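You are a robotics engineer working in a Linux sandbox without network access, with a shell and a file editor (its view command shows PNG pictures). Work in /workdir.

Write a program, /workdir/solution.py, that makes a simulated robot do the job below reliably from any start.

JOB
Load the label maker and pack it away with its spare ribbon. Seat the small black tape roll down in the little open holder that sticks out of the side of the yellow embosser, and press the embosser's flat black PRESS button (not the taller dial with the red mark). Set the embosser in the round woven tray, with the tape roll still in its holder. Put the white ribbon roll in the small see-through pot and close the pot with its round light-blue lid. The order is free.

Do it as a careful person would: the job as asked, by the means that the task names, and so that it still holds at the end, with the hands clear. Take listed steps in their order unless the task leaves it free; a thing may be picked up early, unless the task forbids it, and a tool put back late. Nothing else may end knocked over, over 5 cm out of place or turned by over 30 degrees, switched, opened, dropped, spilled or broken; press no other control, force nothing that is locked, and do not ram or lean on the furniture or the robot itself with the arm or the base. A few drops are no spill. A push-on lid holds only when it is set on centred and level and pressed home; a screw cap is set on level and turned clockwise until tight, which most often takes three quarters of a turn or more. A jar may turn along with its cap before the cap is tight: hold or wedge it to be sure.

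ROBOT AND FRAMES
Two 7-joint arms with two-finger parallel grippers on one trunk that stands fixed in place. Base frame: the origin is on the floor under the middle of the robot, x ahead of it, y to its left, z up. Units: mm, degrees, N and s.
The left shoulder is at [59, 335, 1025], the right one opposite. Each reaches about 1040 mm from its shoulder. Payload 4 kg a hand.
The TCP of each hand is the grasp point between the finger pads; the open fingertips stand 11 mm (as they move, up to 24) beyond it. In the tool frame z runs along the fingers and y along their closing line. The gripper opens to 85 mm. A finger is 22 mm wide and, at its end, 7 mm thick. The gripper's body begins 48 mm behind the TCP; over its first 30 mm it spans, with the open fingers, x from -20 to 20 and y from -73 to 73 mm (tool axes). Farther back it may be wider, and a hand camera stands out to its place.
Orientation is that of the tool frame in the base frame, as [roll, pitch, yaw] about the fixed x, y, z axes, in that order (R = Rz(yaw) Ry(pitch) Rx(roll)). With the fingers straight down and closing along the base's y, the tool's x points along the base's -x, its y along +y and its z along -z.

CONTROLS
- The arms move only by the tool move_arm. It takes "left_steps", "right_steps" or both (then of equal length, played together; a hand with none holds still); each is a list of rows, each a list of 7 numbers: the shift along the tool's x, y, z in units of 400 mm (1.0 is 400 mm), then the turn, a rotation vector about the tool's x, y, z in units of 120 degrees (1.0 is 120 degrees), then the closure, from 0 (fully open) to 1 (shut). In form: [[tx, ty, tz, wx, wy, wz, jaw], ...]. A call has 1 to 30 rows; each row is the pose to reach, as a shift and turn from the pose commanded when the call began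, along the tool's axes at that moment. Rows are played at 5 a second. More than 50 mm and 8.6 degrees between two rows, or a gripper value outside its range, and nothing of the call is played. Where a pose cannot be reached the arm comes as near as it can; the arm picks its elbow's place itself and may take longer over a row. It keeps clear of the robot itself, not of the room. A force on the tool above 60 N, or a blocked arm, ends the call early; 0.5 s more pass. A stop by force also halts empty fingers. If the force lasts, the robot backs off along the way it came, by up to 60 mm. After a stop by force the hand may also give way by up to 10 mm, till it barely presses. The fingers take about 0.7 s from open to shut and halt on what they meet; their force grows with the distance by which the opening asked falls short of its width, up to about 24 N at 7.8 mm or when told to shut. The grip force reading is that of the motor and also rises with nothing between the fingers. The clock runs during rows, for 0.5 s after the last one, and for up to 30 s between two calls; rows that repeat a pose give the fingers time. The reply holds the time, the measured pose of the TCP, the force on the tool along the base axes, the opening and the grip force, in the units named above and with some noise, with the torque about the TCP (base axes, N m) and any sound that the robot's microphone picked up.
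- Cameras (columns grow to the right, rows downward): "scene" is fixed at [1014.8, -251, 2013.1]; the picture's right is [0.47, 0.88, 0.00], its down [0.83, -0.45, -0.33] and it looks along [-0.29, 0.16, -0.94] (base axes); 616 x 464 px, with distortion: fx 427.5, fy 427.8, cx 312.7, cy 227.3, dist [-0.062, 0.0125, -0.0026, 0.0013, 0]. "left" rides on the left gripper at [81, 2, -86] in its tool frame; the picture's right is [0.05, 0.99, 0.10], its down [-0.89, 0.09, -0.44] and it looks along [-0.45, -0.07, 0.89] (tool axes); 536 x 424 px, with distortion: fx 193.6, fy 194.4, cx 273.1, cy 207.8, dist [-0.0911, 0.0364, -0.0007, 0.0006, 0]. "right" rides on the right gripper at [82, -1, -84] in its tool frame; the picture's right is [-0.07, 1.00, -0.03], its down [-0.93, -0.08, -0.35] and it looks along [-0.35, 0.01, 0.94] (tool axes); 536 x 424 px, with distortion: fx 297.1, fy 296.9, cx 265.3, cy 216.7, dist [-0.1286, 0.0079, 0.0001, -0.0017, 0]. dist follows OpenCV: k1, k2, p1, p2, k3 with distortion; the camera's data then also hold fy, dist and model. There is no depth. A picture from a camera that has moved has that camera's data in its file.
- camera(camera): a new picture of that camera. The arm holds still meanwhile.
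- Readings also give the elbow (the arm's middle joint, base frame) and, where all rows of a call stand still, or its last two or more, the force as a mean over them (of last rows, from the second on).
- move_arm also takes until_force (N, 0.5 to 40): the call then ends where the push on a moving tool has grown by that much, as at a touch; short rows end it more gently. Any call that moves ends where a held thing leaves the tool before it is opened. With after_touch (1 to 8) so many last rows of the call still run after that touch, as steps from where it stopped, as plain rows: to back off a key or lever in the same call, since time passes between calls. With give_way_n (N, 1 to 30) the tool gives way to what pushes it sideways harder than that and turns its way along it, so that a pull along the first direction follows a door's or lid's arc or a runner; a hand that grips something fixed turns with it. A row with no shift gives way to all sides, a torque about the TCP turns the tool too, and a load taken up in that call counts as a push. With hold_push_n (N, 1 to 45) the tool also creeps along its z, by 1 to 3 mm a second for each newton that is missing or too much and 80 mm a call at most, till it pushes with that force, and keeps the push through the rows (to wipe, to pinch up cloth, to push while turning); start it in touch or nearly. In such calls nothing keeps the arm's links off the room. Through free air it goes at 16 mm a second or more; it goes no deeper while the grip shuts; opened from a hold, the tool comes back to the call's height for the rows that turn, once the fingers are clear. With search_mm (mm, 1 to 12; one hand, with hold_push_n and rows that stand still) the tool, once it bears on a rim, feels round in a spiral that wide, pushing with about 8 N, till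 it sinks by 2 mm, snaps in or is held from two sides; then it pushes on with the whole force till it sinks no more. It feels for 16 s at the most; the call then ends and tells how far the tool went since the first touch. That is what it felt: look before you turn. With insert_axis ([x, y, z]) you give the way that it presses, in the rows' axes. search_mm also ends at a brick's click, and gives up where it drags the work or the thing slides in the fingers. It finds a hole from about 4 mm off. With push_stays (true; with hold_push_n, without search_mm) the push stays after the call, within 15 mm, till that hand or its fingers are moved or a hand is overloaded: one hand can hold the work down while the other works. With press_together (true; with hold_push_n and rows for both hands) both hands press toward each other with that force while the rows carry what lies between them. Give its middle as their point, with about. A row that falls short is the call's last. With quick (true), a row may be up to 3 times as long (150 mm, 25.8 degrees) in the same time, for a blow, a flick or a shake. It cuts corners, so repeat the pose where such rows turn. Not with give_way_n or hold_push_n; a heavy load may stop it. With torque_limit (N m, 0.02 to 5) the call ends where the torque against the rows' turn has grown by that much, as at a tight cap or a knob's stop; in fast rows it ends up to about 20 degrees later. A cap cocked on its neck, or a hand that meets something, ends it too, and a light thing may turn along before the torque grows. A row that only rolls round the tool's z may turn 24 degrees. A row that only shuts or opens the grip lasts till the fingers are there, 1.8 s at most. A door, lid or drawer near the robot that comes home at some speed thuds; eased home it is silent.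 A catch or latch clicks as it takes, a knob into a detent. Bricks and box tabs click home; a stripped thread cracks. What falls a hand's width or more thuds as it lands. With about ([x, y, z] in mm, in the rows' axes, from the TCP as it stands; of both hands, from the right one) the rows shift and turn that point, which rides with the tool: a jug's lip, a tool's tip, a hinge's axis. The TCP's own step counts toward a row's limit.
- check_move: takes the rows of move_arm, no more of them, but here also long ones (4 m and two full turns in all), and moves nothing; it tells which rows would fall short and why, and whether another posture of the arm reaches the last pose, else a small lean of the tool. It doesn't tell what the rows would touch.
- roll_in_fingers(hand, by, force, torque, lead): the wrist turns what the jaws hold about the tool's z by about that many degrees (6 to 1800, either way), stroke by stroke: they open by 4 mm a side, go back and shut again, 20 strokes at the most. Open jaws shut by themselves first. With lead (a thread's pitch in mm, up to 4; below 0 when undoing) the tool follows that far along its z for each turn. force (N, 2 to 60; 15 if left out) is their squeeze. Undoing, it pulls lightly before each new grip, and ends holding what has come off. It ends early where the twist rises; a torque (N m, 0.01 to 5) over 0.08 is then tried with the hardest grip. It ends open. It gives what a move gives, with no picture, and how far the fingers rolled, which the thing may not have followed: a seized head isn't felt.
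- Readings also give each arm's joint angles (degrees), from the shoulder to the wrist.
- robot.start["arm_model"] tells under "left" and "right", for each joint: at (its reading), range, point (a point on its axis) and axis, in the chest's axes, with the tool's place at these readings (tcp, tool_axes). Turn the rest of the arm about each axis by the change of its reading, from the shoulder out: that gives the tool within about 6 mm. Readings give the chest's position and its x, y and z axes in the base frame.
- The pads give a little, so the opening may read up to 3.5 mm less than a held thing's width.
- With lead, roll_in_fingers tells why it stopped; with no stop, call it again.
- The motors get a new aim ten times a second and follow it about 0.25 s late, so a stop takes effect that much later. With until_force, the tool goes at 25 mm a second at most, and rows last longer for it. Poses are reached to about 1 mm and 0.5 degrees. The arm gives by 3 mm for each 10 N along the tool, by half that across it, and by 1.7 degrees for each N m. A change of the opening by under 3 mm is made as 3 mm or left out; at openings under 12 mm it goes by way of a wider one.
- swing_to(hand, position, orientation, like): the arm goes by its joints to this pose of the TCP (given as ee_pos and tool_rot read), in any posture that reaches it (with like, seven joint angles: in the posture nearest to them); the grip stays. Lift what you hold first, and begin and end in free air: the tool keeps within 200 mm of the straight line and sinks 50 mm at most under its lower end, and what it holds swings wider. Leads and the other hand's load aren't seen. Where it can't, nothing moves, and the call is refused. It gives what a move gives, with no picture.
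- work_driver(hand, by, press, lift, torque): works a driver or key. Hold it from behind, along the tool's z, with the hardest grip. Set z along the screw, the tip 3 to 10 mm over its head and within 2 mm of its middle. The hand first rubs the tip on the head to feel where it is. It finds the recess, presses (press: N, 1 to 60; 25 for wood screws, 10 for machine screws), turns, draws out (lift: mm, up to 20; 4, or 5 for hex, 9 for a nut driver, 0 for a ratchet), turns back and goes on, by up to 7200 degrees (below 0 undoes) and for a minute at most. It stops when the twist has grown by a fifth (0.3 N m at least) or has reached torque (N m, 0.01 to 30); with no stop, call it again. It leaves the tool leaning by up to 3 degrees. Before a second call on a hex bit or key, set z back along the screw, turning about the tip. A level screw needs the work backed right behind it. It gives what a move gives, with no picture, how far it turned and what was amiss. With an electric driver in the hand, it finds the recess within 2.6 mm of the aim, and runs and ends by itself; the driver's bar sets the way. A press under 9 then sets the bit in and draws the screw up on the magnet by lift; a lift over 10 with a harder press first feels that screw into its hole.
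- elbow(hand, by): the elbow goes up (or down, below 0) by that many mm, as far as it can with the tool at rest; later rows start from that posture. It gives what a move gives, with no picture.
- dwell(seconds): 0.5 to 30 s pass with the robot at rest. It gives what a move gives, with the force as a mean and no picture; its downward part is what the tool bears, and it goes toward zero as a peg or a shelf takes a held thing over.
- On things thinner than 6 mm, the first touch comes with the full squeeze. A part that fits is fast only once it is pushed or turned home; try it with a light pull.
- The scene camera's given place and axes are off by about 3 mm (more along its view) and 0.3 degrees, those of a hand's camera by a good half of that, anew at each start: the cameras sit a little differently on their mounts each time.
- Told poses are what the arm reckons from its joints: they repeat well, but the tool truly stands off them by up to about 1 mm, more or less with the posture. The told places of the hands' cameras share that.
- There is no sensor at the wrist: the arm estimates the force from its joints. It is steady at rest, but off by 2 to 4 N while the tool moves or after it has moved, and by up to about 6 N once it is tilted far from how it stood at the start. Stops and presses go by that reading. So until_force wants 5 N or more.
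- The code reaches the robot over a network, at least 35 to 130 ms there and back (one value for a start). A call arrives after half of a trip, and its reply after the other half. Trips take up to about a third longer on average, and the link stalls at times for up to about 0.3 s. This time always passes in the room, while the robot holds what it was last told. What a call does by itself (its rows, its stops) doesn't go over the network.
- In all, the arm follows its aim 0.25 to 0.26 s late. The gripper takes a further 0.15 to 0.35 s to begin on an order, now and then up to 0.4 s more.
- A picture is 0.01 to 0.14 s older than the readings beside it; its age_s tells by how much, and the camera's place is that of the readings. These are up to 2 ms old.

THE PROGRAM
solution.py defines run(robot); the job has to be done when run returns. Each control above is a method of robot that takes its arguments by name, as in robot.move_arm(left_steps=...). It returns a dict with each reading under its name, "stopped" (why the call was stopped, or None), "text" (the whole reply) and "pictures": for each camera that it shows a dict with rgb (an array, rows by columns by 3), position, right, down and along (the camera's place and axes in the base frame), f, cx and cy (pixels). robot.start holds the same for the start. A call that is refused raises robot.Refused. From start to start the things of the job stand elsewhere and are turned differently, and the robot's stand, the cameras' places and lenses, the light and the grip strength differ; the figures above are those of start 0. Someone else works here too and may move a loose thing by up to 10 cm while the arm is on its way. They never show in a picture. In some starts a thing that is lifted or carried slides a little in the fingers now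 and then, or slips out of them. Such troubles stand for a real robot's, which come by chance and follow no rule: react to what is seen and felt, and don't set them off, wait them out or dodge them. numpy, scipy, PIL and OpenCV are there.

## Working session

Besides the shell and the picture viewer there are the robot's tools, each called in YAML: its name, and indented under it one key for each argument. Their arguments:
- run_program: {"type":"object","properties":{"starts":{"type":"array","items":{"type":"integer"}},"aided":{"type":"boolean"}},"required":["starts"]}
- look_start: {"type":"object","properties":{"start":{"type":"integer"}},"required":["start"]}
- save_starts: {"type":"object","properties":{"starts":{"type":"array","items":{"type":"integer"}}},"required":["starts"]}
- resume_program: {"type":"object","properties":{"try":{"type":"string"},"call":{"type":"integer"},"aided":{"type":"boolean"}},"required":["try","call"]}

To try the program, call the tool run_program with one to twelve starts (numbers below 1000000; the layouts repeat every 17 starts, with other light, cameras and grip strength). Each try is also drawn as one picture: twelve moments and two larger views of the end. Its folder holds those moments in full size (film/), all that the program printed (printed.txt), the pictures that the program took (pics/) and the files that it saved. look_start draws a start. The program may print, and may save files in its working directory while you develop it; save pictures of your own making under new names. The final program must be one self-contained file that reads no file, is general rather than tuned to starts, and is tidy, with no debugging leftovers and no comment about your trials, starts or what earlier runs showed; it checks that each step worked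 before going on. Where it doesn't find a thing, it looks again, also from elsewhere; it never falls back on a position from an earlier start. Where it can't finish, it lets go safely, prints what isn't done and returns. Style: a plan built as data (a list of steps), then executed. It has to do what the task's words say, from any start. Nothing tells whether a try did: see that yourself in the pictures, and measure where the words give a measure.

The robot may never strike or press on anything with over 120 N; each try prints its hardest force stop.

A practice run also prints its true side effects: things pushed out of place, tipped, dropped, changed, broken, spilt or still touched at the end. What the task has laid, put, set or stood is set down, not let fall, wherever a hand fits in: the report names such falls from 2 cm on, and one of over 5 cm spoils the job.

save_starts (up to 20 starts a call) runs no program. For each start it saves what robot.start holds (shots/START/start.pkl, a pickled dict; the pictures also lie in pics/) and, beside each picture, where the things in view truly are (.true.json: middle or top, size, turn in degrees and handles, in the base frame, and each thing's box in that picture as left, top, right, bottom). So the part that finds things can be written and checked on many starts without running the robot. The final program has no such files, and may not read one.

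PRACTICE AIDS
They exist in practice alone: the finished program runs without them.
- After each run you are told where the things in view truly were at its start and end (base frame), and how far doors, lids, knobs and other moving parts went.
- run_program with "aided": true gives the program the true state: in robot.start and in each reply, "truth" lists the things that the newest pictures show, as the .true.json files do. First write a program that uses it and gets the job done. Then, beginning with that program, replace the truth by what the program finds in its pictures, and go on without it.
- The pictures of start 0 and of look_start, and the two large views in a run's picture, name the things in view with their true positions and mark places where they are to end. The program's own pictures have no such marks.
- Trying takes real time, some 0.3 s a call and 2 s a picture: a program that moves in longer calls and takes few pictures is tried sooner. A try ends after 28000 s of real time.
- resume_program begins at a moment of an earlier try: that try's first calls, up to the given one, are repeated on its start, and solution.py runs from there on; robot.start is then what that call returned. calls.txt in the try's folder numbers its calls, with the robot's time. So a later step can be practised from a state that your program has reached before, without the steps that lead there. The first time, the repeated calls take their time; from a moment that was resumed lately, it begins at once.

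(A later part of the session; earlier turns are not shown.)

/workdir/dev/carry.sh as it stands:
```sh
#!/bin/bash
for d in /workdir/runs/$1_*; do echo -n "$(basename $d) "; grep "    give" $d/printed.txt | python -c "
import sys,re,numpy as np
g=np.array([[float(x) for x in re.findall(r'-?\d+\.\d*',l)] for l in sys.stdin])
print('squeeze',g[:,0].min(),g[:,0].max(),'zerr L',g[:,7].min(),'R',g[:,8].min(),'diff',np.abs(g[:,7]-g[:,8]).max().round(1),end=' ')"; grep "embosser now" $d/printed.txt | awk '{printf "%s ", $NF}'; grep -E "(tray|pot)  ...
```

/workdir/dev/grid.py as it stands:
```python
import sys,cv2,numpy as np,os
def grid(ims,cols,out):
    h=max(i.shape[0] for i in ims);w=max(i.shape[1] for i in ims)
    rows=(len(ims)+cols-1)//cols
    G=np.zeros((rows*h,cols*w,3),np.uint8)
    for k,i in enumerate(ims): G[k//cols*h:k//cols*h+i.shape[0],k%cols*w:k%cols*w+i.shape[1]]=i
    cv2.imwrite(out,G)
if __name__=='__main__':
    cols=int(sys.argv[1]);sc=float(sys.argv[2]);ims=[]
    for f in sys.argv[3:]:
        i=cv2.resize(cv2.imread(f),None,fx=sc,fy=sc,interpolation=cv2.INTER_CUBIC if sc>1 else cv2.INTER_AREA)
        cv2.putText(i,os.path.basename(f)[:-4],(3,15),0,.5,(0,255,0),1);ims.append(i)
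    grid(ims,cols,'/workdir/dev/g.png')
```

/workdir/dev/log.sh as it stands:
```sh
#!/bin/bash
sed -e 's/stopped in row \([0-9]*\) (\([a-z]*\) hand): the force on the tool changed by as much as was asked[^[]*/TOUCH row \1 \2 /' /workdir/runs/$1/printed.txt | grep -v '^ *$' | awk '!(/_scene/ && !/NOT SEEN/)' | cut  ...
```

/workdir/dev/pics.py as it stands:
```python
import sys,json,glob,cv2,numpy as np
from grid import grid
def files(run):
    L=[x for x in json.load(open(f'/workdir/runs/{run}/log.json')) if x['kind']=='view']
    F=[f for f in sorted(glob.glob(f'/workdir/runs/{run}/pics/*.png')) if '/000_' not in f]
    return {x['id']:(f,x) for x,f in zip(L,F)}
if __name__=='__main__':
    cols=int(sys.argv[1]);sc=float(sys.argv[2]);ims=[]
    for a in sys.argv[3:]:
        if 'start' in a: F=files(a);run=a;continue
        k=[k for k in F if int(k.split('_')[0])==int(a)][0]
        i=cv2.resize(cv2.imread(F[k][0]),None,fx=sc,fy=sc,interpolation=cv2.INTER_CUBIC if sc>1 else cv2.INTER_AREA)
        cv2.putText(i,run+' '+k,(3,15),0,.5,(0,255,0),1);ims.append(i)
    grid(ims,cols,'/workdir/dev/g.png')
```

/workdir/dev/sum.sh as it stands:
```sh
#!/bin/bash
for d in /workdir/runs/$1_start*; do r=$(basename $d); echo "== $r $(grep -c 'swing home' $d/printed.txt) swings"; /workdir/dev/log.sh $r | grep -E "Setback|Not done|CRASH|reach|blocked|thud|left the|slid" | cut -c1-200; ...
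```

run_program:
  starts: [68]
  aided: true

```text
start 68: the program ran to its end; ended at 234 s after 137 calls; force stops 0; side effects: none; picture: runs/030_start68/film.png
truly, at the start (base frame, mm): embossing tape roll middle [639.0, -203.0, 910.0], turned 17.0 degrees; tape embosser tape bay top [825.0, -166.0, 913.0], turned -105.0 degrees; tape embosser press button middle [866.0, -108.0, 953.0], slid to -0.0 (shut 0.0, open 3.0); tape embosser middle [817.0, -118.0, 927.0], turned -105.0 degrees; seagrass tray middle [725.0, -442.0, 928.0], turned -8.0 degrees; ribbon roll middle [641.0, -70.0, 914.0], turned 81.0 degrees; weaning pot middle [815.0, 263.0, 928.0], turned 95.0 degrees; lid middle [688.0, 242.0, 909.0], turned -123.0 degrees; stain brush middle [722.0, 342.0, 921.0], turned 13.0 degrees
truly, at the end (base frame, mm): embossing tape roll middle [704.0, -503.0, 926.0], turned 95.0 degrees; tape embosser tape bay top [703.0, -503.0, 919.0], turned -110.0 degrees; tape embosser press button middle [749.0, -450.0, 959.0], slid to -0.0 (shut 0.0, open 3.0); tape embosser middle [699.0, -454.0, 933.0], turned -110.0 degrees; seagrass tray middle [725.0, -442.0, 928.0], turned -8.0 degrees; weaning pot middle [814.0, 263.0, 928.0], turned 96.0 degrees; tape embosser size wheel middle [674.0, -422.0, 966.0], turned to 0.0 degrees (shut 0.0, open 180.0); stained shirt middle [738.0, 490.0, 917.0], turned -92.0 degrees; stain brush middle [722.0, 342.0, 921.0], turned 13.0 degrees
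truly, parts that move: tape embosser press button slides from 0 (shut) to 3 (open) mm: -0 at the start, -0 to 3 on the way, -0 at the end; tape embosser size wheel turns from 0 (shut) to 180 (open) degrees: 0 at the start, 0 to 0 on the way, 0 at the end; sorting island colours bin turns from 0 (shut) to 38 (open) degrees: -0 at the start, -0 to -0 on the way, -0 at the end; sorting island darks bin turns from 0 (shut) to 38 (open) degrees: -0 at the start, -0 to -0 on the way, -0 at the end
```

run_program:
  starts: [51,63,80,25,42,26,43,28,35,52,24,27]
  aided: true

```text
start 51: the program ran to its end; ended at 233 s after 135 calls; force stops 0; side effects: none; picture: runs/031_start51/film.png
truly, at the start (base frame, mm): embossing tape roll middle [639.0, -203.0, 910.0], turned 17.0 degrees; tape embosser tape bay top [825.0, -166.0, 913.0], turned -105.0 degrees; tape embosser press button middle [866.0, -108.0, 953.0], slid to -0.0 (shut 0.0, open 3.0); tape embosser middle [817.0, -118.0, 927.0], turned -105.0 degrees; seagrass tray middle [725.0, -442.0, 928.0], turned -8.0 degrees; ribbon roll middle [641.0, -70.0, 914.0], turned 81.0 degrees; weaning pot middle [815.0, 263.0, 928.0], turned 95.0 degrees
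truly, at the end (base frame, mm): embossing tape roll middle [703.0, -503.0, 926.0], turned 153.0 degrees; tape embosser tape bay top [703.0, -503.0, 919.0], turned -111.0 degrees; tape embosser press button middle [749.0, -450.0, 959.0], slid to -0.0 (shut 0.0, open 3.0); tape embosser middle [700.0, -454.0, 933.0], turned -111.0 degrees; seagrass tray middle [725.0, -442.0, 928.0], turned -8.0 degrees; weaning pot middle [816.0, 262.0, 928.0], turned 93.0 degrees; tape embosser size wheel middle [675.0, -421.0, 966.0], turned to 0.0 degrees (shut 0.0, open 180.0); stained shirt middle [738.0, 490.0, 917.0], turned -92.0 degrees; stain brush middle [722.0, 342.0, 921.0], turned 13.0 degrees
truly, parts that move: tape embosser press button slides from 0 (shut) to 3 (open) mm: -0 at the start, -0 to 3 on the way, -0 at the end; tape embosser size wheel turns from 0 (shut) to 180 (open) degrees: 0 at the start, 0 to 0 on the way, 0 at the end; sorting island colours bin turns from 0 (shut) to 38 (open) degrees: -0 at the start, -0 to -0 on the way, -0 at the end; sorting island darks bin turns from 0 (shut) to 38 (open) degrees: -0 at the start, -0 to -0 on the way, -0 at the end

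start 63: the program ran to its end; ended at 315 s after 163 calls; force stops 0; side effects: none; picture: runs/031_start63/film.png
truly, at the start (base frame, mm): embossing tape roll middle [640.0, -191.0, 909.0], turned 125.0 degrees; tape embosser tape bay top [767.0, -92.0, 912.0], turned -174.0 degrees; tape embosser press button middle [835.0, -110.0, 951.0], slid to -0.0 (shut 0.0, open 3.0); tape embosser middle [809.0, -68.0, 925.0], turned -174.0 degrees; seagrass tray middle [756.0, -421.0, 927.0], turned -85.0 degrees; ribbon roll middle [657.0, 30.0, 913.0], turned -54.0 degrees; weaning pot middle [795.0, 117.0, 926.0], turned 47.0 degrees; lid middle [652.0, 161.0, 908.0], turned -68.0 degrees
truly, at the end (base frame, mm): embossing tape roll middle [692.0, -34.0, 919.0], turned 97.0 degrees; tape embosser tape bay top [694.0, -34.0, 912.0], turned 139.0 degrees; tape embosser press button middle [727.0, -96.0, 951.0], slid to -0.0 (shut 0.0, open 3.0); tape embosser middle [740.0, -48.0, 925.0], turned 139.0 degrees; seagrass tray middle [756.0, -421.0, 927.0], turned -85.0 degrees; stained shirt middle [737.0, 494.0, 915.0], turned -92.0 degrees; stain brush middle [717.0, 297.0, 920.0], turned 54.0 degrees
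truly, parts that move: tape embosser press button slides from 0 (shut) to 3 (open) mm: -0 at the start, -0 to 3 on the way, -0 at the end; tape embosser size wheel turns from 0 (shut) to 180 (open) degrees: 0 at the start, 0 to 0 on the way, 0 at the end; sorting island colours bin turns from 0 (shut) to 38 (open) degrees: -0 at the start, -0 to -0 on the way, -0 at the end; sorting island darks bin turns from 0 (shut) to 38 (open) degrees: -0 at the start, -0 to -0 on the way, -0 at the end

start 80: the program ran to its end; ended at 342 s after 184 calls; force stops 0; side effects: none; picture: runs/031_start80/film.png
truly, at the start (base frame, mm): embossing tape roll middle [640.0, -191.0, 909.0], turned 125.0 degrees; tape embosser tape bay top [767.0, -92.0, 912.0], turned -174.0 degrees; tape embosser press button middle [835.0, -110.0, 951.0], slid to -0.0 (shut 0.0, open 3.0); tape embosser middle [809.0, -68.0, 925.0], turned -174.0 degrees; seagrass tray middle [756.0, -421.0, 927.0], turned -85.0 degrees; ribbon roll middle [657.0, 30.0, 913.0], turned -54.0 degrees; weaning pot middle [795.0, 117.0, 926.0], turned 47.0 degrees; lid middle [652.0, 161.0, 908.0], turned -68.0 degrees
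truly, at the end (base frame, mm): embossing tape roll middle [694.0, -32.0, 919.0], turned 95.0 degrees; tape embosser tape bay top [695.0, -30.0, 912.0], turned 144.0 degrees; tape embosser press button middle [733.0, -90.0, 951.0], slid to -0.0 (shut 0.0, open 3.0); tape embosser middle [743.0, -41.0, 925.0], turned 144.0 degrees; seagrass tray middle [756.0, -421.0, 927.0], turned -85.0 degrees; stained shirt middle [737.0, 494.0, 915.0], turned -92.0 degrees; stain brush middle [717.0, 297.0, 920.0], turned 54.0 degrees
truly, parts that move: tape embosser press button slides from 0 (shut) to 3 (open) mm: -0 at the start, -0 to 2.8 on the way, -0 at the end; tape embosser size wheel turns from 0 (shut) to 180 (open) degrees: 0 at the start, 0 to 0 on the way, 0 at the end; sorting island whites bin turns from 0 (shut) to 38 (open) degrees: -0 at the start, -0 to -0 on the way, -0 at the end; sorting island darks bin turns from 0 (shut) to 38 (open) degrees: -0 at the start, -0 to -0 on the way, -0 at the end; sorting island colours bin turns from 0 (shut) to 38 (open) degrees: -0 at the start, -0 to -0 on the way, -0 at the end

start 25: the program ran to its end; ended at 289 s after 165 calls; force stops 0; side effects: none; picture: runs/031_start25/film.png
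truly, at the start (base frame, mm): embossing tape roll middle [606.0, -128.0, 915.0], turned -47.0 degrees; tape embosser tape bay top [773.0, -149.0, 918.0], turned -28.0 degrees; tape embosser press button middle [726.0, -96.0, 957.0], slid to -0.0 (shut 0.0, open 3.0); tape embosser middle [724.0, -146.0, 931.0], turned -28.0 degrees; seagrass tray middle [698.0, -408.0, 933.0], turned -82.0 degrees; ribbon roll middle [569.0, -187.0, 919.0], turned 113.0 degrees; weaning pot middle [715.0, 219.0, 933.0], turned -127.0 degrees; lid middle [615.0, 121.0, 914.0], turned -123.0 degrees; stain brush middle [576.0, 295.0, 926.0], turned -2.0 degrees; tape embosser size wheel middle [689.0, -167.0, 965.0], turned to 0.0 degrees (shut 0.0, open 180.0)
truly, at the end (base frame, mm): embossing tape roll middle [704.0, -466.0, 931.0], turned 49.0 degrees; tape embosser tape bay top [703.0, -466.0, 924.0], turned -83.0 degrees; tape embosser press button middle [720.0, -397.0, 963.0], slid to -0.0 (shut 0.0, open 3.0); tape embosser middle [678.0, -424.0, 937.0], turned -83.0 degrees; seagrass tray middle [698.0, -408.0, 933.0], turned -82.0 degrees; weaning pot middle [716.0, 218.0, 933.0], turned -129.0 degrees; tape embosser size wheel middle [640.0, -407.0, 971.0], turned to 0.0 degrees (shut 0.0, open 180.0); stained shirt middle [642.0, 535.0, 921.0], turned -86.0 degrees; stain brush middle [576.0, 295.0, 926.0], turned -2.0 degrees; worn sock middle [813.0, 530.0, 912.0], its own corners [[788.0, 617.0, 912.0], [765.0, 458.0, 912.0], [833.0, 444.0, 912.0], [856.0, 603.0, 912.0]], 100% lying open; lid middle [716.0, 218.0, 955.0], turned -152.0 degrees
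truly, parts that move: tape embosser press button slides from 0 (shut) to 3 (open) mm: -0 at the start, -0 to 3 on the way, -0 at the end; tape embosser size wheel turns from 0 (shut) to 180 (open) degrees: 0 at the start, 0 to 0 on the way, 0 at the end; sorting island colours bin turns from 0 (shut) to 38 (open) degrees: -0 at the start, -0 to -0 on the way, -0 at the end

start 42: the program ran to its end; ended at 269 s after 147 calls; force stops 0; side effects: none; picture: runs/031_start42/film.png
truly, at the start (base frame, mm): embossing tape roll middle [606.0, -128.0, 915.0], turned -47.0 degrees; tape embosser tape bay top [773.0, -149.0, 918.0], turned -28.0 degrees; tape embosser press button middle [726.0, -96.0, 957.0], slid to -0.0 (shut 0.0, open 3.0); tape embosser middle [724.0, -146.0, 931.0], turned -28.0 degrees; seagrass tray middle [698.0, -408.0, 933.0], turned -82.0 degrees; ribbon roll middle [569.0, -187.0, 919.0], turned 113.0 degrees; weaning pot middle [715.0, 219.0, 933.0], turned -127.0 degrees; lid middle [615.0, 121.0, 914.0], turned -123.0 degrees; stain brush middle [576.0, 295.0, 926.0], turned -2.0 degrees; tape embosser size wheel middle [689.0, -167.0, 965.0], turned to 0.0 degrees (shut 0.0, open 180.0)
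truly, at the end (base frame, mm): embossing tape roll middle [773.0, -151.0, 925.0], turned -84.0 degrees; tape embosser tape bay top [773.0, -149.0, 918.0], turned -28.0 degrees; tape embosser press button middle [726.0, -96.0, 958.0], slid to -0.0 (shut 0.0, open 3.0); tape embosser middle [724.0, -146.0, 931.0], turned -28.0 degrees; seagrass tray middle [698.0, -408.0, 933.0], turned -82.0 degrees; weaning pot middle [715.0, 219.0, 933.0], turned -126.0 degrees; stained shirt middle [642.0, 535.0, 921.0], turned -86.0 degrees; stain brush middle [576.0, 295.0, 926.0], turned -2.0 degrees; worn sock middle [813.0, 530.0, 912.0], its own corners [[788.0, 617.0, 912.0], [765.0, 458.0, 912.0], [833.0, 444.0, 912.0], [856.0, 603.0, 912.0]], 100% lying open; lid middle [715.0, 219.0, 955.0], turned -141.0 degrees
truly, parts that move: tape embosser press button slides from 0 (shut) to 3 (open) mm: -0 at the start, -0 to 3 on the way, -0 at the end; tape embosser size wheel turns from 0 (shut) to 180 (open) degrees: 0 at the start, 0 to 0 on the way, 0 at the end; sorting island colours bin turns from 0 (shut) to 38 (open) degrees: -0 at the start, -0 to -0 on the way, -0 at the end; sorting island darks bin turns from 0 (shut) to 38 (open) degrees: -0 at the start, -0 to -0 on the way, -0 at the end

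start 26: the program ran to its end; ended at 234 s after 135 calls; force stops 0; side effects: none; picture: runs/031_start26/film.png
truly, at the start (base frame, mm): embossing tape roll middle [657.0, 25.0, 899.0], turned 41.0 degrees; tape embosser tape bay top [779.0, -160.0, 902.0], turned -103.0 degrees; tape embosser press button middle [818.0, -102.0, 941.0], slid to -0.0 (shut 0.0, open 3.0); tape embosser middle [769.0, -112.0, 915.0], turned -103.0 degrees; seagrass tray middle [732.0, -369.0, 917.0], turned -119.0 degrees; ribbon roll middle [656.0, -78.0, 903.0], turned 171.0 degrees; weaning pot middle [792.0, 140.0, 917.0], turned -165.0 degrees; lid middle [716.0, 211.0, 898.0], turned -56.0 degrees; tape embosser size wheel middle [740.0, -83.0, 949.0], turned to 0.0 degrees (shut 0.0, open 180.0); stain brush middle [777.0, 315.0, 910.0], turned -58.0 degrees
truly, at the end (base frame, mm): embossing tape roll middle [713.0, -456.0, 915.0], turned 62.0 degrees; tape embosser tape bay top [713.0, -456.0, 908.0], turned -101.0 degrees; tape embosser press button middle [750.0, -396.0, 947.0], slid to -0.0 (shut 0.0, open 3.0); tape embosser middle [702.0, -409.0, 921.0], turned -101.0 degrees; seagrass tray middle [732.0, -369.0, 917.0], turned -119.0 degrees; weaning pot middle [792.0, 140.0, 917.0], turned -164.0 degrees; tape embosser size wheel middle [671.0, -381.0, 955.0], turned to 0.0 degrees (shut 0.0, open 180.0); stained shirt middle [773.0, 512.0, 905.0], turned -94.0 degrees; stain brush middle [777.0, 315.0, 910.0], turned -58.0 degrees
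truly, parts that move: tape embosser press button slides from 0 (shut) to 3 (open) mm: -0 at the start, -0 to 3 on the way, -0 at the end; tape embosser size wheel turns from 0 (shut) to 180 (open) degrees: 0 at the start, 0 to 0 on the way, 0 at the end; sorting island whites bin turns from 0 (shut) to 38 (open) degrees: -0 at the start, -0 to -0 on the way, -0 at the end; sorting island darks bin turns from 0 (shut) to 38 (open) degrees: -0 at the start, -0 to -0 on the way, -0 at the end; sorting island colours bin turns from 0 (shut) to 38 (open) degrees: -0 at the start, -0 to -0 on the way, -0 at the end

start 43: the program ran to its end; ended at 243 s after 140 calls; force stops 0; side effects: none; picture: runs/031_start43/film.png
truly, at the start (base frame, mm): embossing tape roll middle [657.0, 25.0, 899.0], turned 41.0 degrees; tape embosser tape bay top [779.0, -160.0, 902.0], turned -103.0 degrees; tape embosser press button middle [818.0, -101.0, 941.0], slid to -0.0 (shut 0.0, open 3.0); tape embosser middle [769.0, -112.0, 915.0], turned -103.0 degrees; seagrass tray middle [732.0, -369.0, 917.0], turned -119.0 degrees; ribbon roll middle [656.0, -78.0, 903.0], turned 171.0 degrees; weaning pot middle [792.0, 140.0, 917.0], turned -165.0 degrees; lid middle [716.0, 211.0, 898.0], turned -56.0 degrees; tape embosser size wheel middle [740.0, -83.0, 949.0], turned to 0.0 degrees (shut 0.0, open 180.0); stain brush middle [777.0, 315.0, 910.0], turned -58.0 degrees
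truly, at the end (base frame, mm): embossing tape roll middle [714.0, -459.0, 915.0], turned 89.0 degrees; tape embosser tape bay top [712.0, -456.0, 908.0], turned -102.0 degrees; tape embosser press button middle [750.0, -396.0, 947.0], slid to -0.0 (shut 0.0, open 3.0); tape embosser middle [701.0, -408.0, 921.0], turned -102.0 degrees; seagrass tray middle [732.0, -369.0, 917.0], turned -119.0 degrees; weaning pot middle [789.0, 141.0, 917.0], turned -164.0 degrees; tape embosser size wheel middle [671.0, -380.0, 955.0], turned to 0.0 degrees (shut 0.0, open 180.0); stained shirt middle [773.0, 512.0, 905.0], turned -94.0 degrees; stain brush middle [777.0, 315.0, 910.0], turned -58.0 degrees
truly, parts that move: tape embosser press button slides from 0 (shut) to 3 (open) mm: -0 at the start, -0 to 2.8 on the way, -0 at the end; tape embosser size wheel turns from 0 (shut) to 180 (open) degrees: 0 at the start, 0 to 0 on the way, 0 at the end; sorting island whites bin turns from 0 (shut) to 38 (open) degrees: -0 at the start, -0 to -0 on the way, -0 at the end; sorting island darks bin turns from 0 (shut) to 38 (open) degrees: -0 at the start, -0 to -0 on the way, -0 at the end; sorting island colours bin turns from 0 (shut) to 38 (open) degrees: -0 at the start, -0 to -0 on the way, -0 at the end

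start 28: the program ran to its end; ended at 229 s after 131 calls; force stops 0; side effects: none; picture: runs/031_start28/film.png
truly, at the start (base frame, mm): embossing tape roll middle [793.0, 2.0, 900.0], turned 180.0 degrees; tape embosser tape bay top [825.0, -153.0, 903.0], turned -95.0 degrees; tape embosser press button middle [857.0, -90.0, 942.0], slid to -0.0 (shut 0.0, open 3.0); tape embosser middle [810.0, -107.0, 916.0], turned -95.0 degrees; seagrass tray middle [776.0, -356.0, 918.0], turned -82.0 degrees; ribbon roll middle [655.0, 107.0, 904.0], turned -134.0 degrees; weaning pot middle [763.0, 115.0, 917.0], turned -65.0 degrees; lid middle [634.0, 181.0, 899.0], turned -68.0 degrees; tape embosser size wheel middle [777.0, -82.0, 950.0], turned to 0.0 degrees (shut 0.0, open 180.0); stain brush middle [732.0, 377.0, 911.0], turned 17.0 degrees
truly, at the end (base frame, mm): embossing tape roll middle [766.0, -417.0, 916.0], turned -133.0 degrees; tape embosser tape bay top [764.0, -415.0, 909.0], turned -101.0 degrees; tape embosser press button middle [801.0, -355.0, 948.0], slid to -0.0 (shut 0.0, open 3.0); tape embosser middle [753.0, -368.0, 922.0], turned -101.0 degrees; seagrass tray middle [775.0, -355.0, 918.0], turned -82.0 degrees; weaning pot middle [763.0, 114.0, 917.0], turned -68.0 degrees; stained shirt middle [714.0, 536.0, 906.0], turned -96.0 degrees; tape embosser size wheel middle [723.0, -340.0, 956.0], turned to 0.0 degrees (shut 0.0, open 180.0); stain brush middle [732.0, 377.0, 911.0], turned 17.0 degrees
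truly, parts that move: tape embosser press button slides from 0 (shut) to 3 (open) mm: -0 at the start, -0 to 3 on the way, -0 at the end; tape embosser size wheel turns from 0 (shut) to 180 (open) degrees: 0 at the start, 0 to 0 on the way, 0 at the end; sorting island whites bin turns from 0 (shut) to 38 (open) degrees: -0 at the start, -0 to -0 on the way, -0 at the end; sorting island darks bin turns from 0 (shut) to 38 (open) degrees: -0 at the start, -0 to -0 on the way, -0 at the end; sorting island colours bin turns from 0 (shut) to 38 (open) degrees: -0 at the start, -0 to -0 on the way, -0 at the end

start 35: the program ran to its end; ended at 225 s after 132 calls; force stops 0; side effects: none; picture: runs/031_start35/film.png
truly, at the start (base frame, mm): embossing tape roll middle [664.0, -14.0, 905.0], turned -80.0 degrees; tape embosser tape bay top [848.0, 5.0, 908.0], turned -5.0 degrees; tape embosser press button middle [784.0, 35.0, 948.0], slid to -0.0 (shut 0.0, open 3.0); tape embosser middle [802.0, -11.0, 922.0], turned -5.0 degrees; seagrass tray middle [774.0, -291.0, 923.0], turned -3.0 degrees; ribbon roll middle [605.0, -9.0, 909.0], turned -93.0 degrees; weaning pot middle [609.0, 341.0, 923.0], turned -18.0 degrees
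truly, at the end (base frame, mm): embossing tape roll middle [811.0, -264.0, 921.0], turned -116.0 degrees; tape embosser tape bay top [811.0, -264.0, 914.0], turned 10.0 degrees; tape embosser press button middle [742.0, -250.0, 954.0], slid to -0.0 (shut 0.0, open 3.0); tape embosser middle [771.0, -291.0, 928.0], turned 10.0 degrees; seagrass tray middle [774.0, -291.0, 923.0], turned -3.0 degrees; weaning pot middle [609.0, 340.0, 923.0], turned -16.0 degrees; lid middle [609.0, 340.0, 945.0], turned -35.0 degrees; stained shirt middle [709.0, 595.0, 912.0], turned -91.0 degrees; stain brush middle [716.0, 386.0, 916.0], turned 40.0 degrees; tape embosser size wheel middle [756.0, -329.0, 961.0], turned to 0.0 degrees (shut 0.0, open 180.0)
truly, parts that move: tape embosser press button slides from 0 (shut) to 3 (open) mm: -0 at the start, -0 to 3 on the way, -0 at the end; sorting island whites bin turns from 0 (shut) to 38 (open) degrees: -0 at the start, -0 to -0 on the way, -0 at the end; tape embosser size wheel turns from 0 (shut) to 180 (open) degrees: 0 at the start, 0 to 0 on the way, 0 at the end

start 52: the program ran to its end; ended at 282 s after 157 calls; force stops 0; side effects: none; picture: runs/031_start52/film.png
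truly, at the start (base frame, mm): embossing tape roll middle [664.0, -14.0, 905.0], turned -80.0 degrees; tape embosser tape bay top [848.0, 5.0, 908.0], turned -5.0 degrees; tape embosser press button middle [784.0, 35.0, 948.0], slid to -0.0 (shut 0.0, open 3.0); tape embosser middle [802.0, -11.0, 922.0], turned -5.0 degrees; seagrass tray middle [774.0, -291.0, 923.0], turned -3.0 degrees; ribbon roll middle [605.0, -9.0, 909.0], turned -93.0 degrees; weaning pot middle [609.0, 341.0, 923.0], turned -18.0 degrees; lid middle [643.0, 180.0, 904.0], turned -111.0 degrees; stain brush middle [716.0, 386.0, 916.0], turned 40.0 degrees
truly, at the end (base frame, mm): embossing tape roll middle [847.0, 6.0, 915.0], turned -76.0 degrees; tape embosser tape bay top [847.0, 5.0, 908.0], turned -5.0 degrees; tape embosser press button middle [783.0, 35.0, 948.0], slid to -0.0 (shut 0.0, open 3.0); tape embosser middle [801.0, -11.0, 922.0], turned -5.0 degrees; seagrass tray middle [714.0, -248.0, 923.0], turned -4.0 degrees; weaning pot middle [608.0, 343.0, 923.0], turned -16.0 degrees; lid middle [608.0, 343.0, 945.0], turned -6.0 degrees; stained shirt middle [709.0, 595.0, 912.0], turned -91.0 degrees; stain brush middle [716.0, 386.0, 916.0], turned 40.0 degrees
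truly, parts that move: tape embosser press button slides from 0 (shut) to 3 (open) mm: -0 at the start, -0 to 3 on the way, -0 at the end; sorting island whites bin turns from 0 (shut) to 38 (open) degrees: -0 at the start, -0 to -0 on the way, -0 at the end; tape embosser size wheel turns from 0 (shut) to 180 (open) degrees: 0 at the start, 0 to 0 on the way, 0 at the end; sorting island colours bin turns from 0 (shut) to 38 (open) degrees: -0 at the start, -0 to -0 on the way, -0 at the end

start 24: the program ran to its end; ended at 209 s after 118 calls; force stops 0; side effects: none; picture: runs/031_start24/film.png
truly, at the start (base frame, mm): embossing tape roll middle [662.0, 65.0, 907.0], turned -22.0 degrees; tape embosser tape bay top [760.0, 48.0, 910.0], turned 100.0 degrees; tape embosser press button middle [747.0, -21.0, 949.0], slid to -0.0 (shut 0.0, open 3.0); tape embosser middle [787.0, 8.0, 923.0], turned 100.0 degrees; seagrass tray middle [733.0, -245.0, 925.0], turned 97.0 degrees; ribbon roll middle [623.0, 18.0, 911.0], turned -118.0 degrees; weaning pot middle [642.0, 199.0, 924.0], turned -85.0 degrees; lid middle [605.0, 332.0, 905.0], turned -88.0 degrees
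truly, at the end (base frame, mm): embossing tape roll middle [689.0, -183.0, 923.0], turned -126.0 degrees; tape embosser tape bay top [688.0, -184.0, 916.0], turned 99.0 degrees; tape embosser press button middle [674.0, -254.0, 955.0], slid to -0.0 (shut 0.0, open 3.0); tape embosser middle [715.0, -225.0, 929.0], turned 99.0 degrees; seagrass tray middle [732.0, -242.0, 925.0], turned 98.0 degrees; stained shirt middle [653.0, 619.0, 913.0], turned -80.0 degrees; stain brush middle [697.0, 424.0, 918.0], turned -45.0 degrees; lid middle [641.0, 199.0, 947.0], turned 179.0 degrees; tape embosser size wheel middle [753.0, -241.0, 963.0], turned to 0.0 degrees (shut 0.0, open 180.0)
truly, parts that move: tape embosser press button slides from 0 (shut) to 3 (open) mm: -0 at the start, -0 to 3 on the way, -0 at the end; sorting island whites bin turns from 0 (shut) to 38 (open) degrees: -0 at the start, -0 to -0 on the way, -0 at the end; tape embosser size wheel turns from 0 (shut) to 180 (open) degrees: 0 at the start, 0 to 0 on the way, 0 at the end; sorting island darks bin turns from 0 (shut) to 38 (open) degrees: -0 at the start, -0 to -0 on the way, -0 at the end; sorting island colours bin turns from 0 (shut) to 38 (open) degrees: -0 at the start, -0 to -0 on the way, -0 at the end

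start 27: the program ran to its end; ended at 229 s after 134 calls; force stops 0; side effects: none; picture: runs/031_start27/film.png
truly, at the start (base frame, mm): embossing tape roll middle [592.0, 98.0, 906.0], turned -38.0 degrees; tape embosser tape bay top [815.0, 42.0, 909.0], turned -88.0 degrees; tape embosser press button middle [838.0, 109.0, 948.0], slid to -0.0 (shut 0.0, open 3.0); tape embosser middle [794.0, 86.0, 922.0], turned -88.0 degrees; seagrass tray middle [779.0, -288.0, 924.0], turned -80.0 degrees; ribbon roll middle [611.0, 27.0, 910.0], turned -44.0 degrees; weaning pot middle [636.0, 221.0, 924.0], turned 23.0 degrees; lid middle [593.0, 344.0, 905.0], turned -51.0 degrees; stain brush middle [670.0, 427.0, 917.0], turned 18.0 degrees
truly, at the end (base frame, mm): embossing tape roll middle [754.0, -351.0, 922.0], turned -23.0 degrees; tape embosser tape bay top [756.0, -352.0, 915.0], turned -110.0 degrees; tape embosser press button middle [802.0, -298.0, 954.0], slid to -0.0 (shut 0.0, open 3.0); tape embosser middle [752.0, -303.0, 928.0], turned -110.0 degrees; seagrass tray middle [779.0, -288.0, 924.0], turned -80.0 degrees; stained shirt middle [643.0, 598.0, 912.0], turned -83.0 degrees; stain brush middle [670.0, 427.0, 917.0], turned 18.0 degrees; lid middle [637.0, 221.0, 946.0], turned -143.0 degrees; tape embosser size wheel middle [727.0, -271.0, 962.0], turned to 0.0 degrees (shut 0.0, open 180.0); worn sock middle [804.0, 644.0, 903.0], its own corners [[770.0, 727.0, 903.0], [766.0, 566.0, 903.0], [835.0, 561.0, 903.0], [838.0, 721.0, 903.0]], 100% lying open; worn sock middle [824.0, 455.0, 903.0], its own corners [[782.0, 535.0, 903.0], [792.0, 374.0, 903.0], [861.0, 375.0, 903.0], [850.0, 535.0, 903.0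]], 100% lying open
truly, parts that move: tape embosser press button slides from 0 (shut) to 3 (open) mm: -0 at the start, -0 to 3 on the way, -0 at the end; tape embosser size wheel turns from 0 (shut) to 180 (open) degrees: 0 at the start, 0 to 0 on the way, 0 at the end; sorting island whites bin turns from 0 (shut) to 38 (open) degrees: -0 at the start, -0 to -0 on the way, -0 at the end; sorting island darks bin turns from 0 (shut) to 38 (open) degrees: -0 at the start, -0 to -0 on the way, -0 at the end; sorting island colours bin turns from 0 (shut) to 38 (open) degrees: -0 at the start, -0 to -0 on the way, -0 at the end
```

```bash
cd /workdir && dev/sum.sh 031; dev/carry.sh 031 2>/dev/null; for s in 63 42 52 25; do echo "=== $s"; dev/log.sh 031_start$s 200 | sed -n '/carry_embosser/,/pick_up tape/p' | grep -v "    give" | head -48; done
```

```text
== 031_start24 2 swings
== 031_start25 2 swings
Setback: the embosser is no longer under the hands
Setback: the embosser is no longer under the hands
Setback: the embosser is no longer under the hands
== 031_start26 2 swings
== 031_start27 2 swings
== 031_start28 2 swings
== 031_start35 2 swings
== 031_start42 2 swings
Setback: the embosser is no longer under the hands
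Setback: the embosser is no longer under the hands
Setback: the embosser is no longer under the hands
Setback: the embosser is no longer under the hands
Not done: the embosser stands in the tray
== 031_start43 2 swings
Setback: the ribbon is not between the fingers
== 031_start51 2 swings
== 031_start52 2 swings
Setback: the hands didn't get beside the embosser
Setback: the hands didn't get beside the embosser
Setback: the hands didn't get beside the embosser
Setback: the hands didn't get beside the embosser
Not done: the embosser stands in the tray
== 031_start63 3 swings
Setback: the embosser slipped from between the hands
Setback: the embosser is no longer under the hands
Setback: the embosser is no longer under the hands
Setback: the embosser is no longer under the hands
Not done: the embosser stands in the tray
== 031_start80 3 swings
Setback: the embosser slipped from between the hands
Setback: the embosser is no longer under the hands
Setback: the embosser is no longer under the hands
Setback: the embosser is no longer under the hands
Not done: the embosser stands in the tray
031_start24 squeeze 12.0 12.4 zerr L -5.5 R -3.1 diff 2.4 1 0  tray now [ 732. -242.  901.] (was [ 733. -245.  901.])  
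031_start25 squeeze 11.6 11.9 zerr L -5.5 R -1.8 diff 3.7 2 
031_start26 squeeze 12.2 12.6 zerr L -4.5 R -4.1 diff 2.7 3 
031_start27 squeeze 11.8 12.1 zerr L -2.9 R -4.7 diff 1.8 5 
031_start28 squeeze 11.4 11.7 zerr L -3.4 R -2.3 diff 2.6 3 
031_start35 squeeze 11.3 11.6 zerr L -2.6 R -5.4 diff 2.8 1 
031_start42 
031_start43 squeeze 11.8 12.1 zerr L -3.3 R -4.1 diff 2.9 1 
031_start51 squeeze 11.9 12.4 zerr L -4.5 R -2.5 diff 4.5 3 
031_start52  tray now [ 715. -246.  899.] (was [ 774. -291.  899.])  
031_start63 squeeze 0.5 12.3 zerr L -3.7 R -3.2 diff 2.0 0 0 
031_start80 squeeze 0.3 12.1 zerr L -3.6 R -2.8 diff 2.6 0 0 
=== 63
#19 t50.3 carry_embosser
#19 t50.3 inspect tray
    021_right tray [ 757.1 -422.7  901.5] -0.0 like 1.00 err [ 1.1 -1.7 -1.5] -0.0 tilt 0
#21 t53.2 inspect embosser
    023_right embosser [831.2 -66.  901.5] -174.2 like 1.48 err [ 0.9 -0.3 -1.5] -0.2 tilt 0
    carry cost 35 Place(foot=array([771.2, -26. , 901.5]), yaw=np.float64(135.81949571230575)) 28.0
    026_right stands_at embosser [0.5 0.3 0. ] 0.36
    027_left stands_at embosser [-1.4  1.4  0. ] 0.95
    029_right stands_at embosser [0.2 2.9 0. ] 0.18
    030_left stands_at embosser [-1.4  1.1  0. ] 0.94
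    032_right stands_at embosser [0.2 0.6 0. ] 0.06
    033_left stands_at embosser [-2.1  1.8  0. ] 0.82
#33 t72.5 move_embosser
Setback: the embosser slipped from between the hands
#40 t97.2 survey
      ~ embosser now [807.1 -64.1 903. ] (was [830.4 -65.8 903. ]) tilt 0
#41 t97.2 carry_embosser
#41 t97.2 inspect tray
    043_right tray [ 757.3 -422.8  901.5] -0.0 like 1.00 err [ 1.3 -1.8 -1.5] -0.0 tilt 0
#43 t100.7 inspect embosser
    045_right embosser [808.5 -65.3 901.5] 168.7 like 1.48 err [ 1.4 -1.2 -1.5] -0.3 tilt 0
    carry cost 33 Place(foot=array([757.3, -65.3, 901.5]), yaw=np.float64(138.66102480954692)) 28.0
    048_right stands_at embosser [ 0.3 -1.5  0. ] 0.80
    050_right stands_at embosser [ 0.3 -2.4  0. ] 0.78
    052_right stands_at embosser [ 0.3 -3.5  0. ] 0.65
#52 t119.0 move_embosser
#62 t133.7 inspect embosser
      ~ embosser now [756.2 -62.1 903. ] (was [807.1 -64.1 903. ]) tilt 0
    066_right embosser [758.  -63.6 901.5] 139.0 like 1.40 err [ 1.8 -1.5 -1.5] -0.0 tilt 0
    carry cost 25 Place(foot=array([ 724.6, -415.8,  906.8]), yaw=90) 66.0
    069_right stands_at embosser [-0.1 -1.8  0. ] 0.21
    070_left stands_at embosser [-9.1  5.   0. ] 0.31
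Setback: the embosser is no longer under the hands
#71 t158.5 survey
#72 t158.5 carry_embosser
#72 t158.5 inspect tray
    074_right tray [ 757.1 -422.9  901.5] -0.0 like 1.00 err [ 1.1 -1.9 -1.5] -0.0 tilt 0
#74 t161.4 inspect embosser
    076_right embosser [757.8 -63.6 901.5] 139.0 like 1.47 err [ 1.6 -1.5 -1.5] -0.0 tilt 0
    carry cost 25 Place(foot=array([ 724.4, -415.9,  906.8]), yaw=90) 66.0
    079_right stands_at embosser [-0.5 -1.5  0. ] 0.21
    080_left stands_at embosser [-11.1   4.6   0. ] 0.31
Setback: the embosser is no longer under the hands
#81 t181.4 survey
#82 t181.4 carry_embosser
#82 t181.4 inspect tray
    084_right tray [ 757.6 -423.   901.5] -0.0 like 1.00 err [ 1.6 -2.  -1.5] -0.0 tilt 0
#84 t184.0 inspect embosser
=== 42
#19 t49.2 carry_embosser
#19 t49.2 inspect tray
    021_right tray [ 701.  -404.6  908.3] 0.0 like 1.00 err [ 3.   3.4 -0.7] 0.0 tilt 0
#21 t52.1 inspect embosser
    023_right embosser [ 706.5 -131.9  908.3] -27.9 like 1.50 err [ 1.5  4.1 -0.7] 0.1 tilt 0
    carry cost 31 Place(foot=array([ 677. , -399.2,  913.6]), yaw=-80) 66.0
    026_right stands_at embosser [ 2.  -1.9  0. ] 0.19
    027_left stands_at embosser [-1.2 -6.   0. ] 0.26
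Setback: the embosser is no longer under the hands
#29 t72.4 survey
#30 t72.4 carry_embosser
#30 t72.4 inspect tray
    032_right tray [ 701.  -404.8  908.3] 0.0 like 1.00 err [ 3.   3.2 -0.7] 0.0 tilt 0
#32 t75.6 inspect embosser
    034_right embosser [ 706.6 -131.8  908.3] -27.9 like 1.43 err [ 1.5  4.1 -0.7] 0.1 tilt 0
    carry cost 31 Place(foot=array([ 677. , -399.4,  913.6]), yaw=-80) 66.0
    037_right stands_at embosser [ 1.6 -0.5  0. ] 0.20
    038_left stands_at embosser [-4.6 -5.3  0. ] 0.26
Setback: the embosser is no longer under the hands
#40 t94.1 survey
#41 t94.1 carry_embosser
#41 t94.1 inspect tray
    043_right tray [ 700.8 -404.3  908.3] 0.0 like 1.00 err [ 2.8  3.7 -0.7] 0.0 tilt 0
#43 t96.6 inspect embosser
    045_right embosser [ 706.5 -131.6  908.3] -27.9 like 1.45 err [ 1.5  4.3 -0.7] 0.1 tilt 0
    carry cost 31 Place(foot=array([ 676.8, -398.9,  913.6]), yaw=-80) 66.0
    048_right stands_at embosser [ 2.6 -2.5  0. ] 0.20
    049_left stands_at embosser [-2.1 -4.5  0. ] 0.26
Setback: the embosser is no longer under the hands
#51 t114.9 survey
#52 t114.9 carry_embosser
#52 t114.9 inspect tray
    054_right tray [ 701.1 -404.3  908.3] -0.0 like 1.00 err [ 3.1  3.7 -0.7] -0.0 tilt 0
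#54 t117.3 inspect embosser
    056_right embosser [ 706.5 -131.6  908.3] -27.9 like 1.45 err [ 1.5  4.3 -0.7] 0.1 tilt 0
    carry cost 31 Place(foot=array([ 677.1, -399. ,  913.6]), yaw=-80) 66.0
    059_right stands_at embosser [ 2.5 -3.6  0. ] 0.21
    060_left stands_at embosser [-5.7 -6.3  0. ] 0.26
Setback: the embosser is no longer under the hands
#62 t136.4 pick_up tape
=== 52
#19 t47.4 carry_embosser
#19 t47.4 inspect tray
    021_right tray [ 774.8 -287.   898.3] -0.0 like 1.00 err [ 0.8  4.  -0.7] -0.0 tilt 0
#21 t50.2 inspect embosser
    023_right embosser [779.2  -5.8 898.3] -5.0 like 1.43 err [-1.4  3.3 -0.7] -0.0 tilt 0
    carry cost 39 Place(foot=array([ 748.8, -290. ,  903.6]), yaw=0) 66.0
      ~ tray now [ 715. -246.  899.] (was [ 774. -291.  899.]) tilt 0
    026_right stands_at embosser [ 1.7 -0.7  0. ] 0.86
    028_right stands_at embosser [ 1.6 -0.6  0. ] 0.81
    #29 t66.3 TOUCH row 4 right [] [([778.5, 98.2, 965.9], [-1.6, -1.0, -2.5], 0.0), ([763.0, -105.6, 972.9], [-1.1, -0.7, 0.0], 0.0)]
    #30 t67.8 TOUCH row 4 right [] [([779.3, 98.3, 960.9], [-2.3, 0.9, 0.4], 0.0), ([762.6, -105.6, 972.9], [-1.2, -1.6, 1.1], 0.0)]
Setback: the hands didn't get beside the embosser
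#32 t73.8 survey
    033_scene tray NOT SEEN at former place
#33 t73.8 carry_embosser
#33 t73.8 inspect tray
    035_right tray [ 715.2 -243.1  898.3] 0.0 like 1.00 err [ 0.2  2.9 -0.7] 0.0 tilt 0
#35 t77.0 inspect embosser
    037_right embosser [779.6  -6.2 898.3] -5.1 like 1.40 err [-0.9  2.9 -0.7] -0.1 tilt 0
    carry cost 78 Place(foot=array([779.6,  33.8, 898.3]), yaw=np.float64(24.884077094107113)) 28.0
    040_right stands_at embosser [-0.2 -0.1  0. ] 0.80
    042_right stands_at embosser [-0.2 -0.2  0. ] 0.75
    #43 t92.7 TOUCH row 5 right [] [([784.7, 102.8, 957.0], [-2.2, -0.3, -1.3], 0.0), ([758.6, -110.4, 965.6], [-1.6, -0.9, 1.0], 0.0)]
    #44 t94.2 TOUCH row 4 right [] [([783.9, 102.9, 950.2], [-2.0, -0.7, -1.2], 0.0), ([758.7, -110.9, 965.5], [-2.1, -2.7, 1.5], 0.0)]
Setback: the hands didn't get beside the embosser
#46 t99.7 survey
#47 t99.7 carry_embosser
#47 t99.7 inspect tray
    049_right tray [ 714.2 -244.3  898.3] -0.0 like 0.98 err [ 0.2  3.7 -0.7] -0.0 tilt 0
#49 t103.4 inspect embosser
    051_right embosser [779.5  -5.6 898.3] -5.0 like 1.35 err [-1.1  3.5 -0.7] -0.0 tilt 0
    carry cost 76 Place(foot=array([779.5,  34.4, 898.3]), yaw=np.float64(24.975871878725854)) 28.0
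    054_right stands_at embosser [-4.  -4.7  0. ] 0.74
    056_right stands_at embosser [-4.5 -5.2  0. ] 0.62
    #57 t120.1 TOUCH row 4 right [] [([785.4, 103.6, 960.5], [-2.8, -0.7, -0.9], 0.0), ([758.5, -112.2, 970.3], [0.3, -2.2, 1.4], 0.0)]
    #58 t121.5 TOUCH row 4 right [] [([785.6, 104.6, 954.8], [-4.2, -0.5, -2.2], 0.0), ([758.3, -112.3, 970.3], [0.5, -2.3, 0.2], 0.0)]
Setback: the hands didn't get beside the embosser
#60 t127.5 survey
#61 t127.5 carry_embosser
#61 t127.5 inspect tray
    063_right tray [ 714.1 -244.1  898.3] -0.0 like 1.00 err [ 0.1  3.9 -0.7] -0.0 tilt 0
#63 t131.2 inspect embosser
    065_right embosser [780.   -6.2 898.3] -5.1 like 1.40 err [-0.6  2.9 -0.7] -0.1 tilt 0
    carry cost 79 Place(foot=array([780. ,  33.8, 898.3]), yaw=np.float64(24.866237585894027)) 28.0
    068_right stands_at embosser [-1.6 -0.1  0. ] 0.63
    070_right stands_at embosser [-1.5  0.5  0. ] 0.56
    #71 t147.4 TOUCH row 5 right [] [([785.3, 104.0, 957.1], [-2.5, -0.2, -0.6], 0.0), ([763.6, -115.5, 962.8], [-0.4, -1.9, 2.0], 0.0)]
    #72 t148.7 TOUCH row 4 right [] [([786.0, 104.7, 953.1], [-4.2, -0.6, -1.9], 0.0), ([763.6, -115.4, 962.9], [0.0, -2.3, 2.2], 0.0)]
=== 25
#19 t47.1 carry_embosser
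#19 t47.1 inspect tray
    021_right tray [ 699.3 -408.1  908.2] 0.0 like 1.00 err [ 1.3 -0.1 -0.8] 0.0 tilt 0
#21 t49.9 inspect embosser
    023_right embosser [ 706.2 -134.9  908.2] -27.8 like 1.45 err [ 1.1  1.  -0.8] 0.2 tilt 0
    carry cost 31 Place(foot=array([ 675.3, -402.7,  913.5]), yaw=-80) 66.0
    026_right stands_at embosser [-0.1 -6.3  0. ] 0.29
    027_left stands_at embosser [ 3.1 -1.1  0. ] 0.22
Setback: the embosser is no longer under the hands
#29 t69.0 survey
#30 t69.0 carry_embosser
#30 t69.0 inspect tray
    032_right tray [ 699.3 -407.9  908.2] 0.0 like 1.00 err [ 1.3  0.1 -0.8] 0.0 tilt 0
#32 t72.1 inspect embosser
    034_right embosser [ 706.4 -135.   908.2] -27.8 like 1.43 err [ 1.3  0.9 -0.8] 0.2 tilt 0
    carry cost 31 Place(foot=array([ 675.3, -402.6,  913.5]), yaw=-80) 66.0
    037_right stands_at embosser [-2.  1.  0.] 0.23
    038_left stands_at embosser [ 3.2 -1.6  0. ] 0.24
Setback: the embosser is no longer under the hands
#40 t91.5 survey
#41 t91.5 carry_embosser
#41 t91.5 inspect tray
    043_right tray [ 699.7 -407.9  908.2] 0.0 like 1.00 err [ 1.7  0.1 -0.8] 0.0 tilt 0
#43 t94.6 inspect embosser
    045_right embosser [ 706.5 -135.1  908.2] -27.8 like 1.43 err [ 1.4  0.8 -0.8] 0.2 tilt 0
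    carry cost 31 Place(foot=array([ 675.7, -402.5,  913.5]), yaw=-80) 66.0
    048_right stands_at embosser [-0.3 -0.1  0. ] 0.24
    049_left stands_at embosser [ 3.  -1.1  0. ] 0.18
Setback: the embosser is no longer under the hands
#51 t113.1 survey
#52 t113.1 carry_embosser
#52 t113.1 inspect tray
    054_right tray [ 699.3 -408.2  908.2] 0.0 like 1.00 err [ 1.3 -0.2 -0.8] 0.0 tilt 0
#54 t116.2 inspect embosser
    056_right embosser [ 706.3 -134.3  908.2] -27.6 like 1.40 err [ 1.3  1.6 -0.8] 0.4 tilt 0
    carry cost 32 Place(foot=array([ 675.3, -402.8,  913.5]), yaw=-80) 66.0
    059_right stands_at embosser [-0.  -1.7  0. ] 0.99
    061_right stands_at embosser [-0.2 -1.7  0. ] 0.93
    063_right stands_at embosser [-0.7 -1.4  0. ] 0.77
#63 t131.3 move_embosser
      ~ embosser now [ 676.5 -404.6  973. ] (was [ 705.  -135.9  909. ]) tilt 2
#77 t153.9 inspect embosser
    081_right embosser [ 676.  -401.7  913.5] -82.7 like 1.29 err [ 0.6  1.  -1.5] 0.3 tilt 0
#81 t163.3 pick_up tape
```

```bash
cd /workdir/dev && python pics.py 4 0.7 031_start42 26 27 031_start63 69 70 32 33 41 031_start52 33 37 42 031_start25 59 63; ./log.sh 031_start63 | sed -n '/move_embosser/,/survey/p' | head -30;  ./log.sh 031_start80 | sed -n '/move_embosser/,/survey/p' | head -10
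```

```text
#33 t72.5 move_embosser
    give 12.3 [array([1.7, 9.9, 1.1]), array([  2.6, -14.7,   3.1])] z err [1.1 3.1]
    give 12.1 [array([ 2.4,  9.8, -3.7]), array([  3.5, -14.4,  -3.2])] z err [-3.7 -3.2]
    give 12.1 [array([ 2.6, 10.4, -2.8]), array([  3.4, -13.9,  -3.4])] z err [-1.  -1.8]
    give 0.5 [array([0.5, 0.1, 0.7]), array([ 0.9, -1. ,  1.5])] z err [3.  3.9]
Setback: the embosser slipped from between the hands
#40 t97.2 survey
#52 t119.0 move_embosser
    give 11.8 [array([ 5.4, 11.9, -0.1]), array([  1.1, -11.3,   1.2])] z err [-0.1  1.2]
    give 11.8 [array([ 4.6, 11.8, -2.3]), array([  1.5, -11.6,  -2.8])] z err [-2.3 -2.8]
    give 11.6 [array([ 5. , 12.1, -3.4]), array([  0.4, -10.8,  -3.5])] z err [-2.2 -2.1]
    give 11.6 [array([ 6.4, 12.6, -1.9]), array([-0.7, -9.8, -3.1])] z err [ 0.4 -0.6]
    give 11.5 [array([ 7.4, 12.8, -2. ]), array([-0.8, -9.4, -3.5])] z err [ 0.1 -0.7]
    give 11.4 [array([ 8.1, 12.7, -0.9]), array([-1.8, -9. , -3.9])] z err [ 1.2 -0.8]
    give 11.3 [array([ 8.4, 12.5, -1.3]), array([-2.3, -8.2, -4.4])] z err [ 0.2 -0.9]
#62 t133.7 inspect embosser
      ~ embosser now [756.2 -62.1 903. ] (was [807.1 -64.1 903. ]) tilt 0
    066_right embosser [758.  -63.6 901.5] 139.0 like 1.40 err [ 1.8 -1.5 -1.5] -0.0 tilt 0
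    carry cost 25 Place(foot=array([ 724.6, -415.8,  906.8]), yaw=90) 66.0
    069_right stands_at embosser [-0.1 -1.8  0. ] 0.21
    070_left stands_at embosser [-9.1  5.   0. ] 0.31
Setback: the embosser is no longer under the hands
#71 t158.5 survey
#33 t70.1 move_embosser
    give 11.6 [array([ 2.3, 10.2, -0.1]), array([  2.8, -13. ,   2.5])] z err [-0.1  2.5]
    give 11.7 [array([ 2.7, 11.2, -3.6]), array([  3.2, -12.3,  -2.8])] z err [-3.6 -2.8]
    give 11.5 [array([ 2.8, 11. , -3.2]), array([  2.8, -12.1,  -3.2])] z err [-1.4 -1.8]
    give 0.3 [array([0.8, 0.8, 0.3]), array([1. , 0. , 1.7])] z err [2.8 3.9]
Setback: the embosser slipped from between the hands
#40 t94.9 survey
#52 t115.5 move_embosser
    give 11.9 [array([ 4.3, 11.9,  0.6]), array([  2.1, -11.9,   2.4])] z err [0.6 2.4]
    give 12.0 [array([ 4.4, 12.6, -2.9]), array([  2.5, -11.4,  -1.1])] z err [-2.9 -1.1]
```

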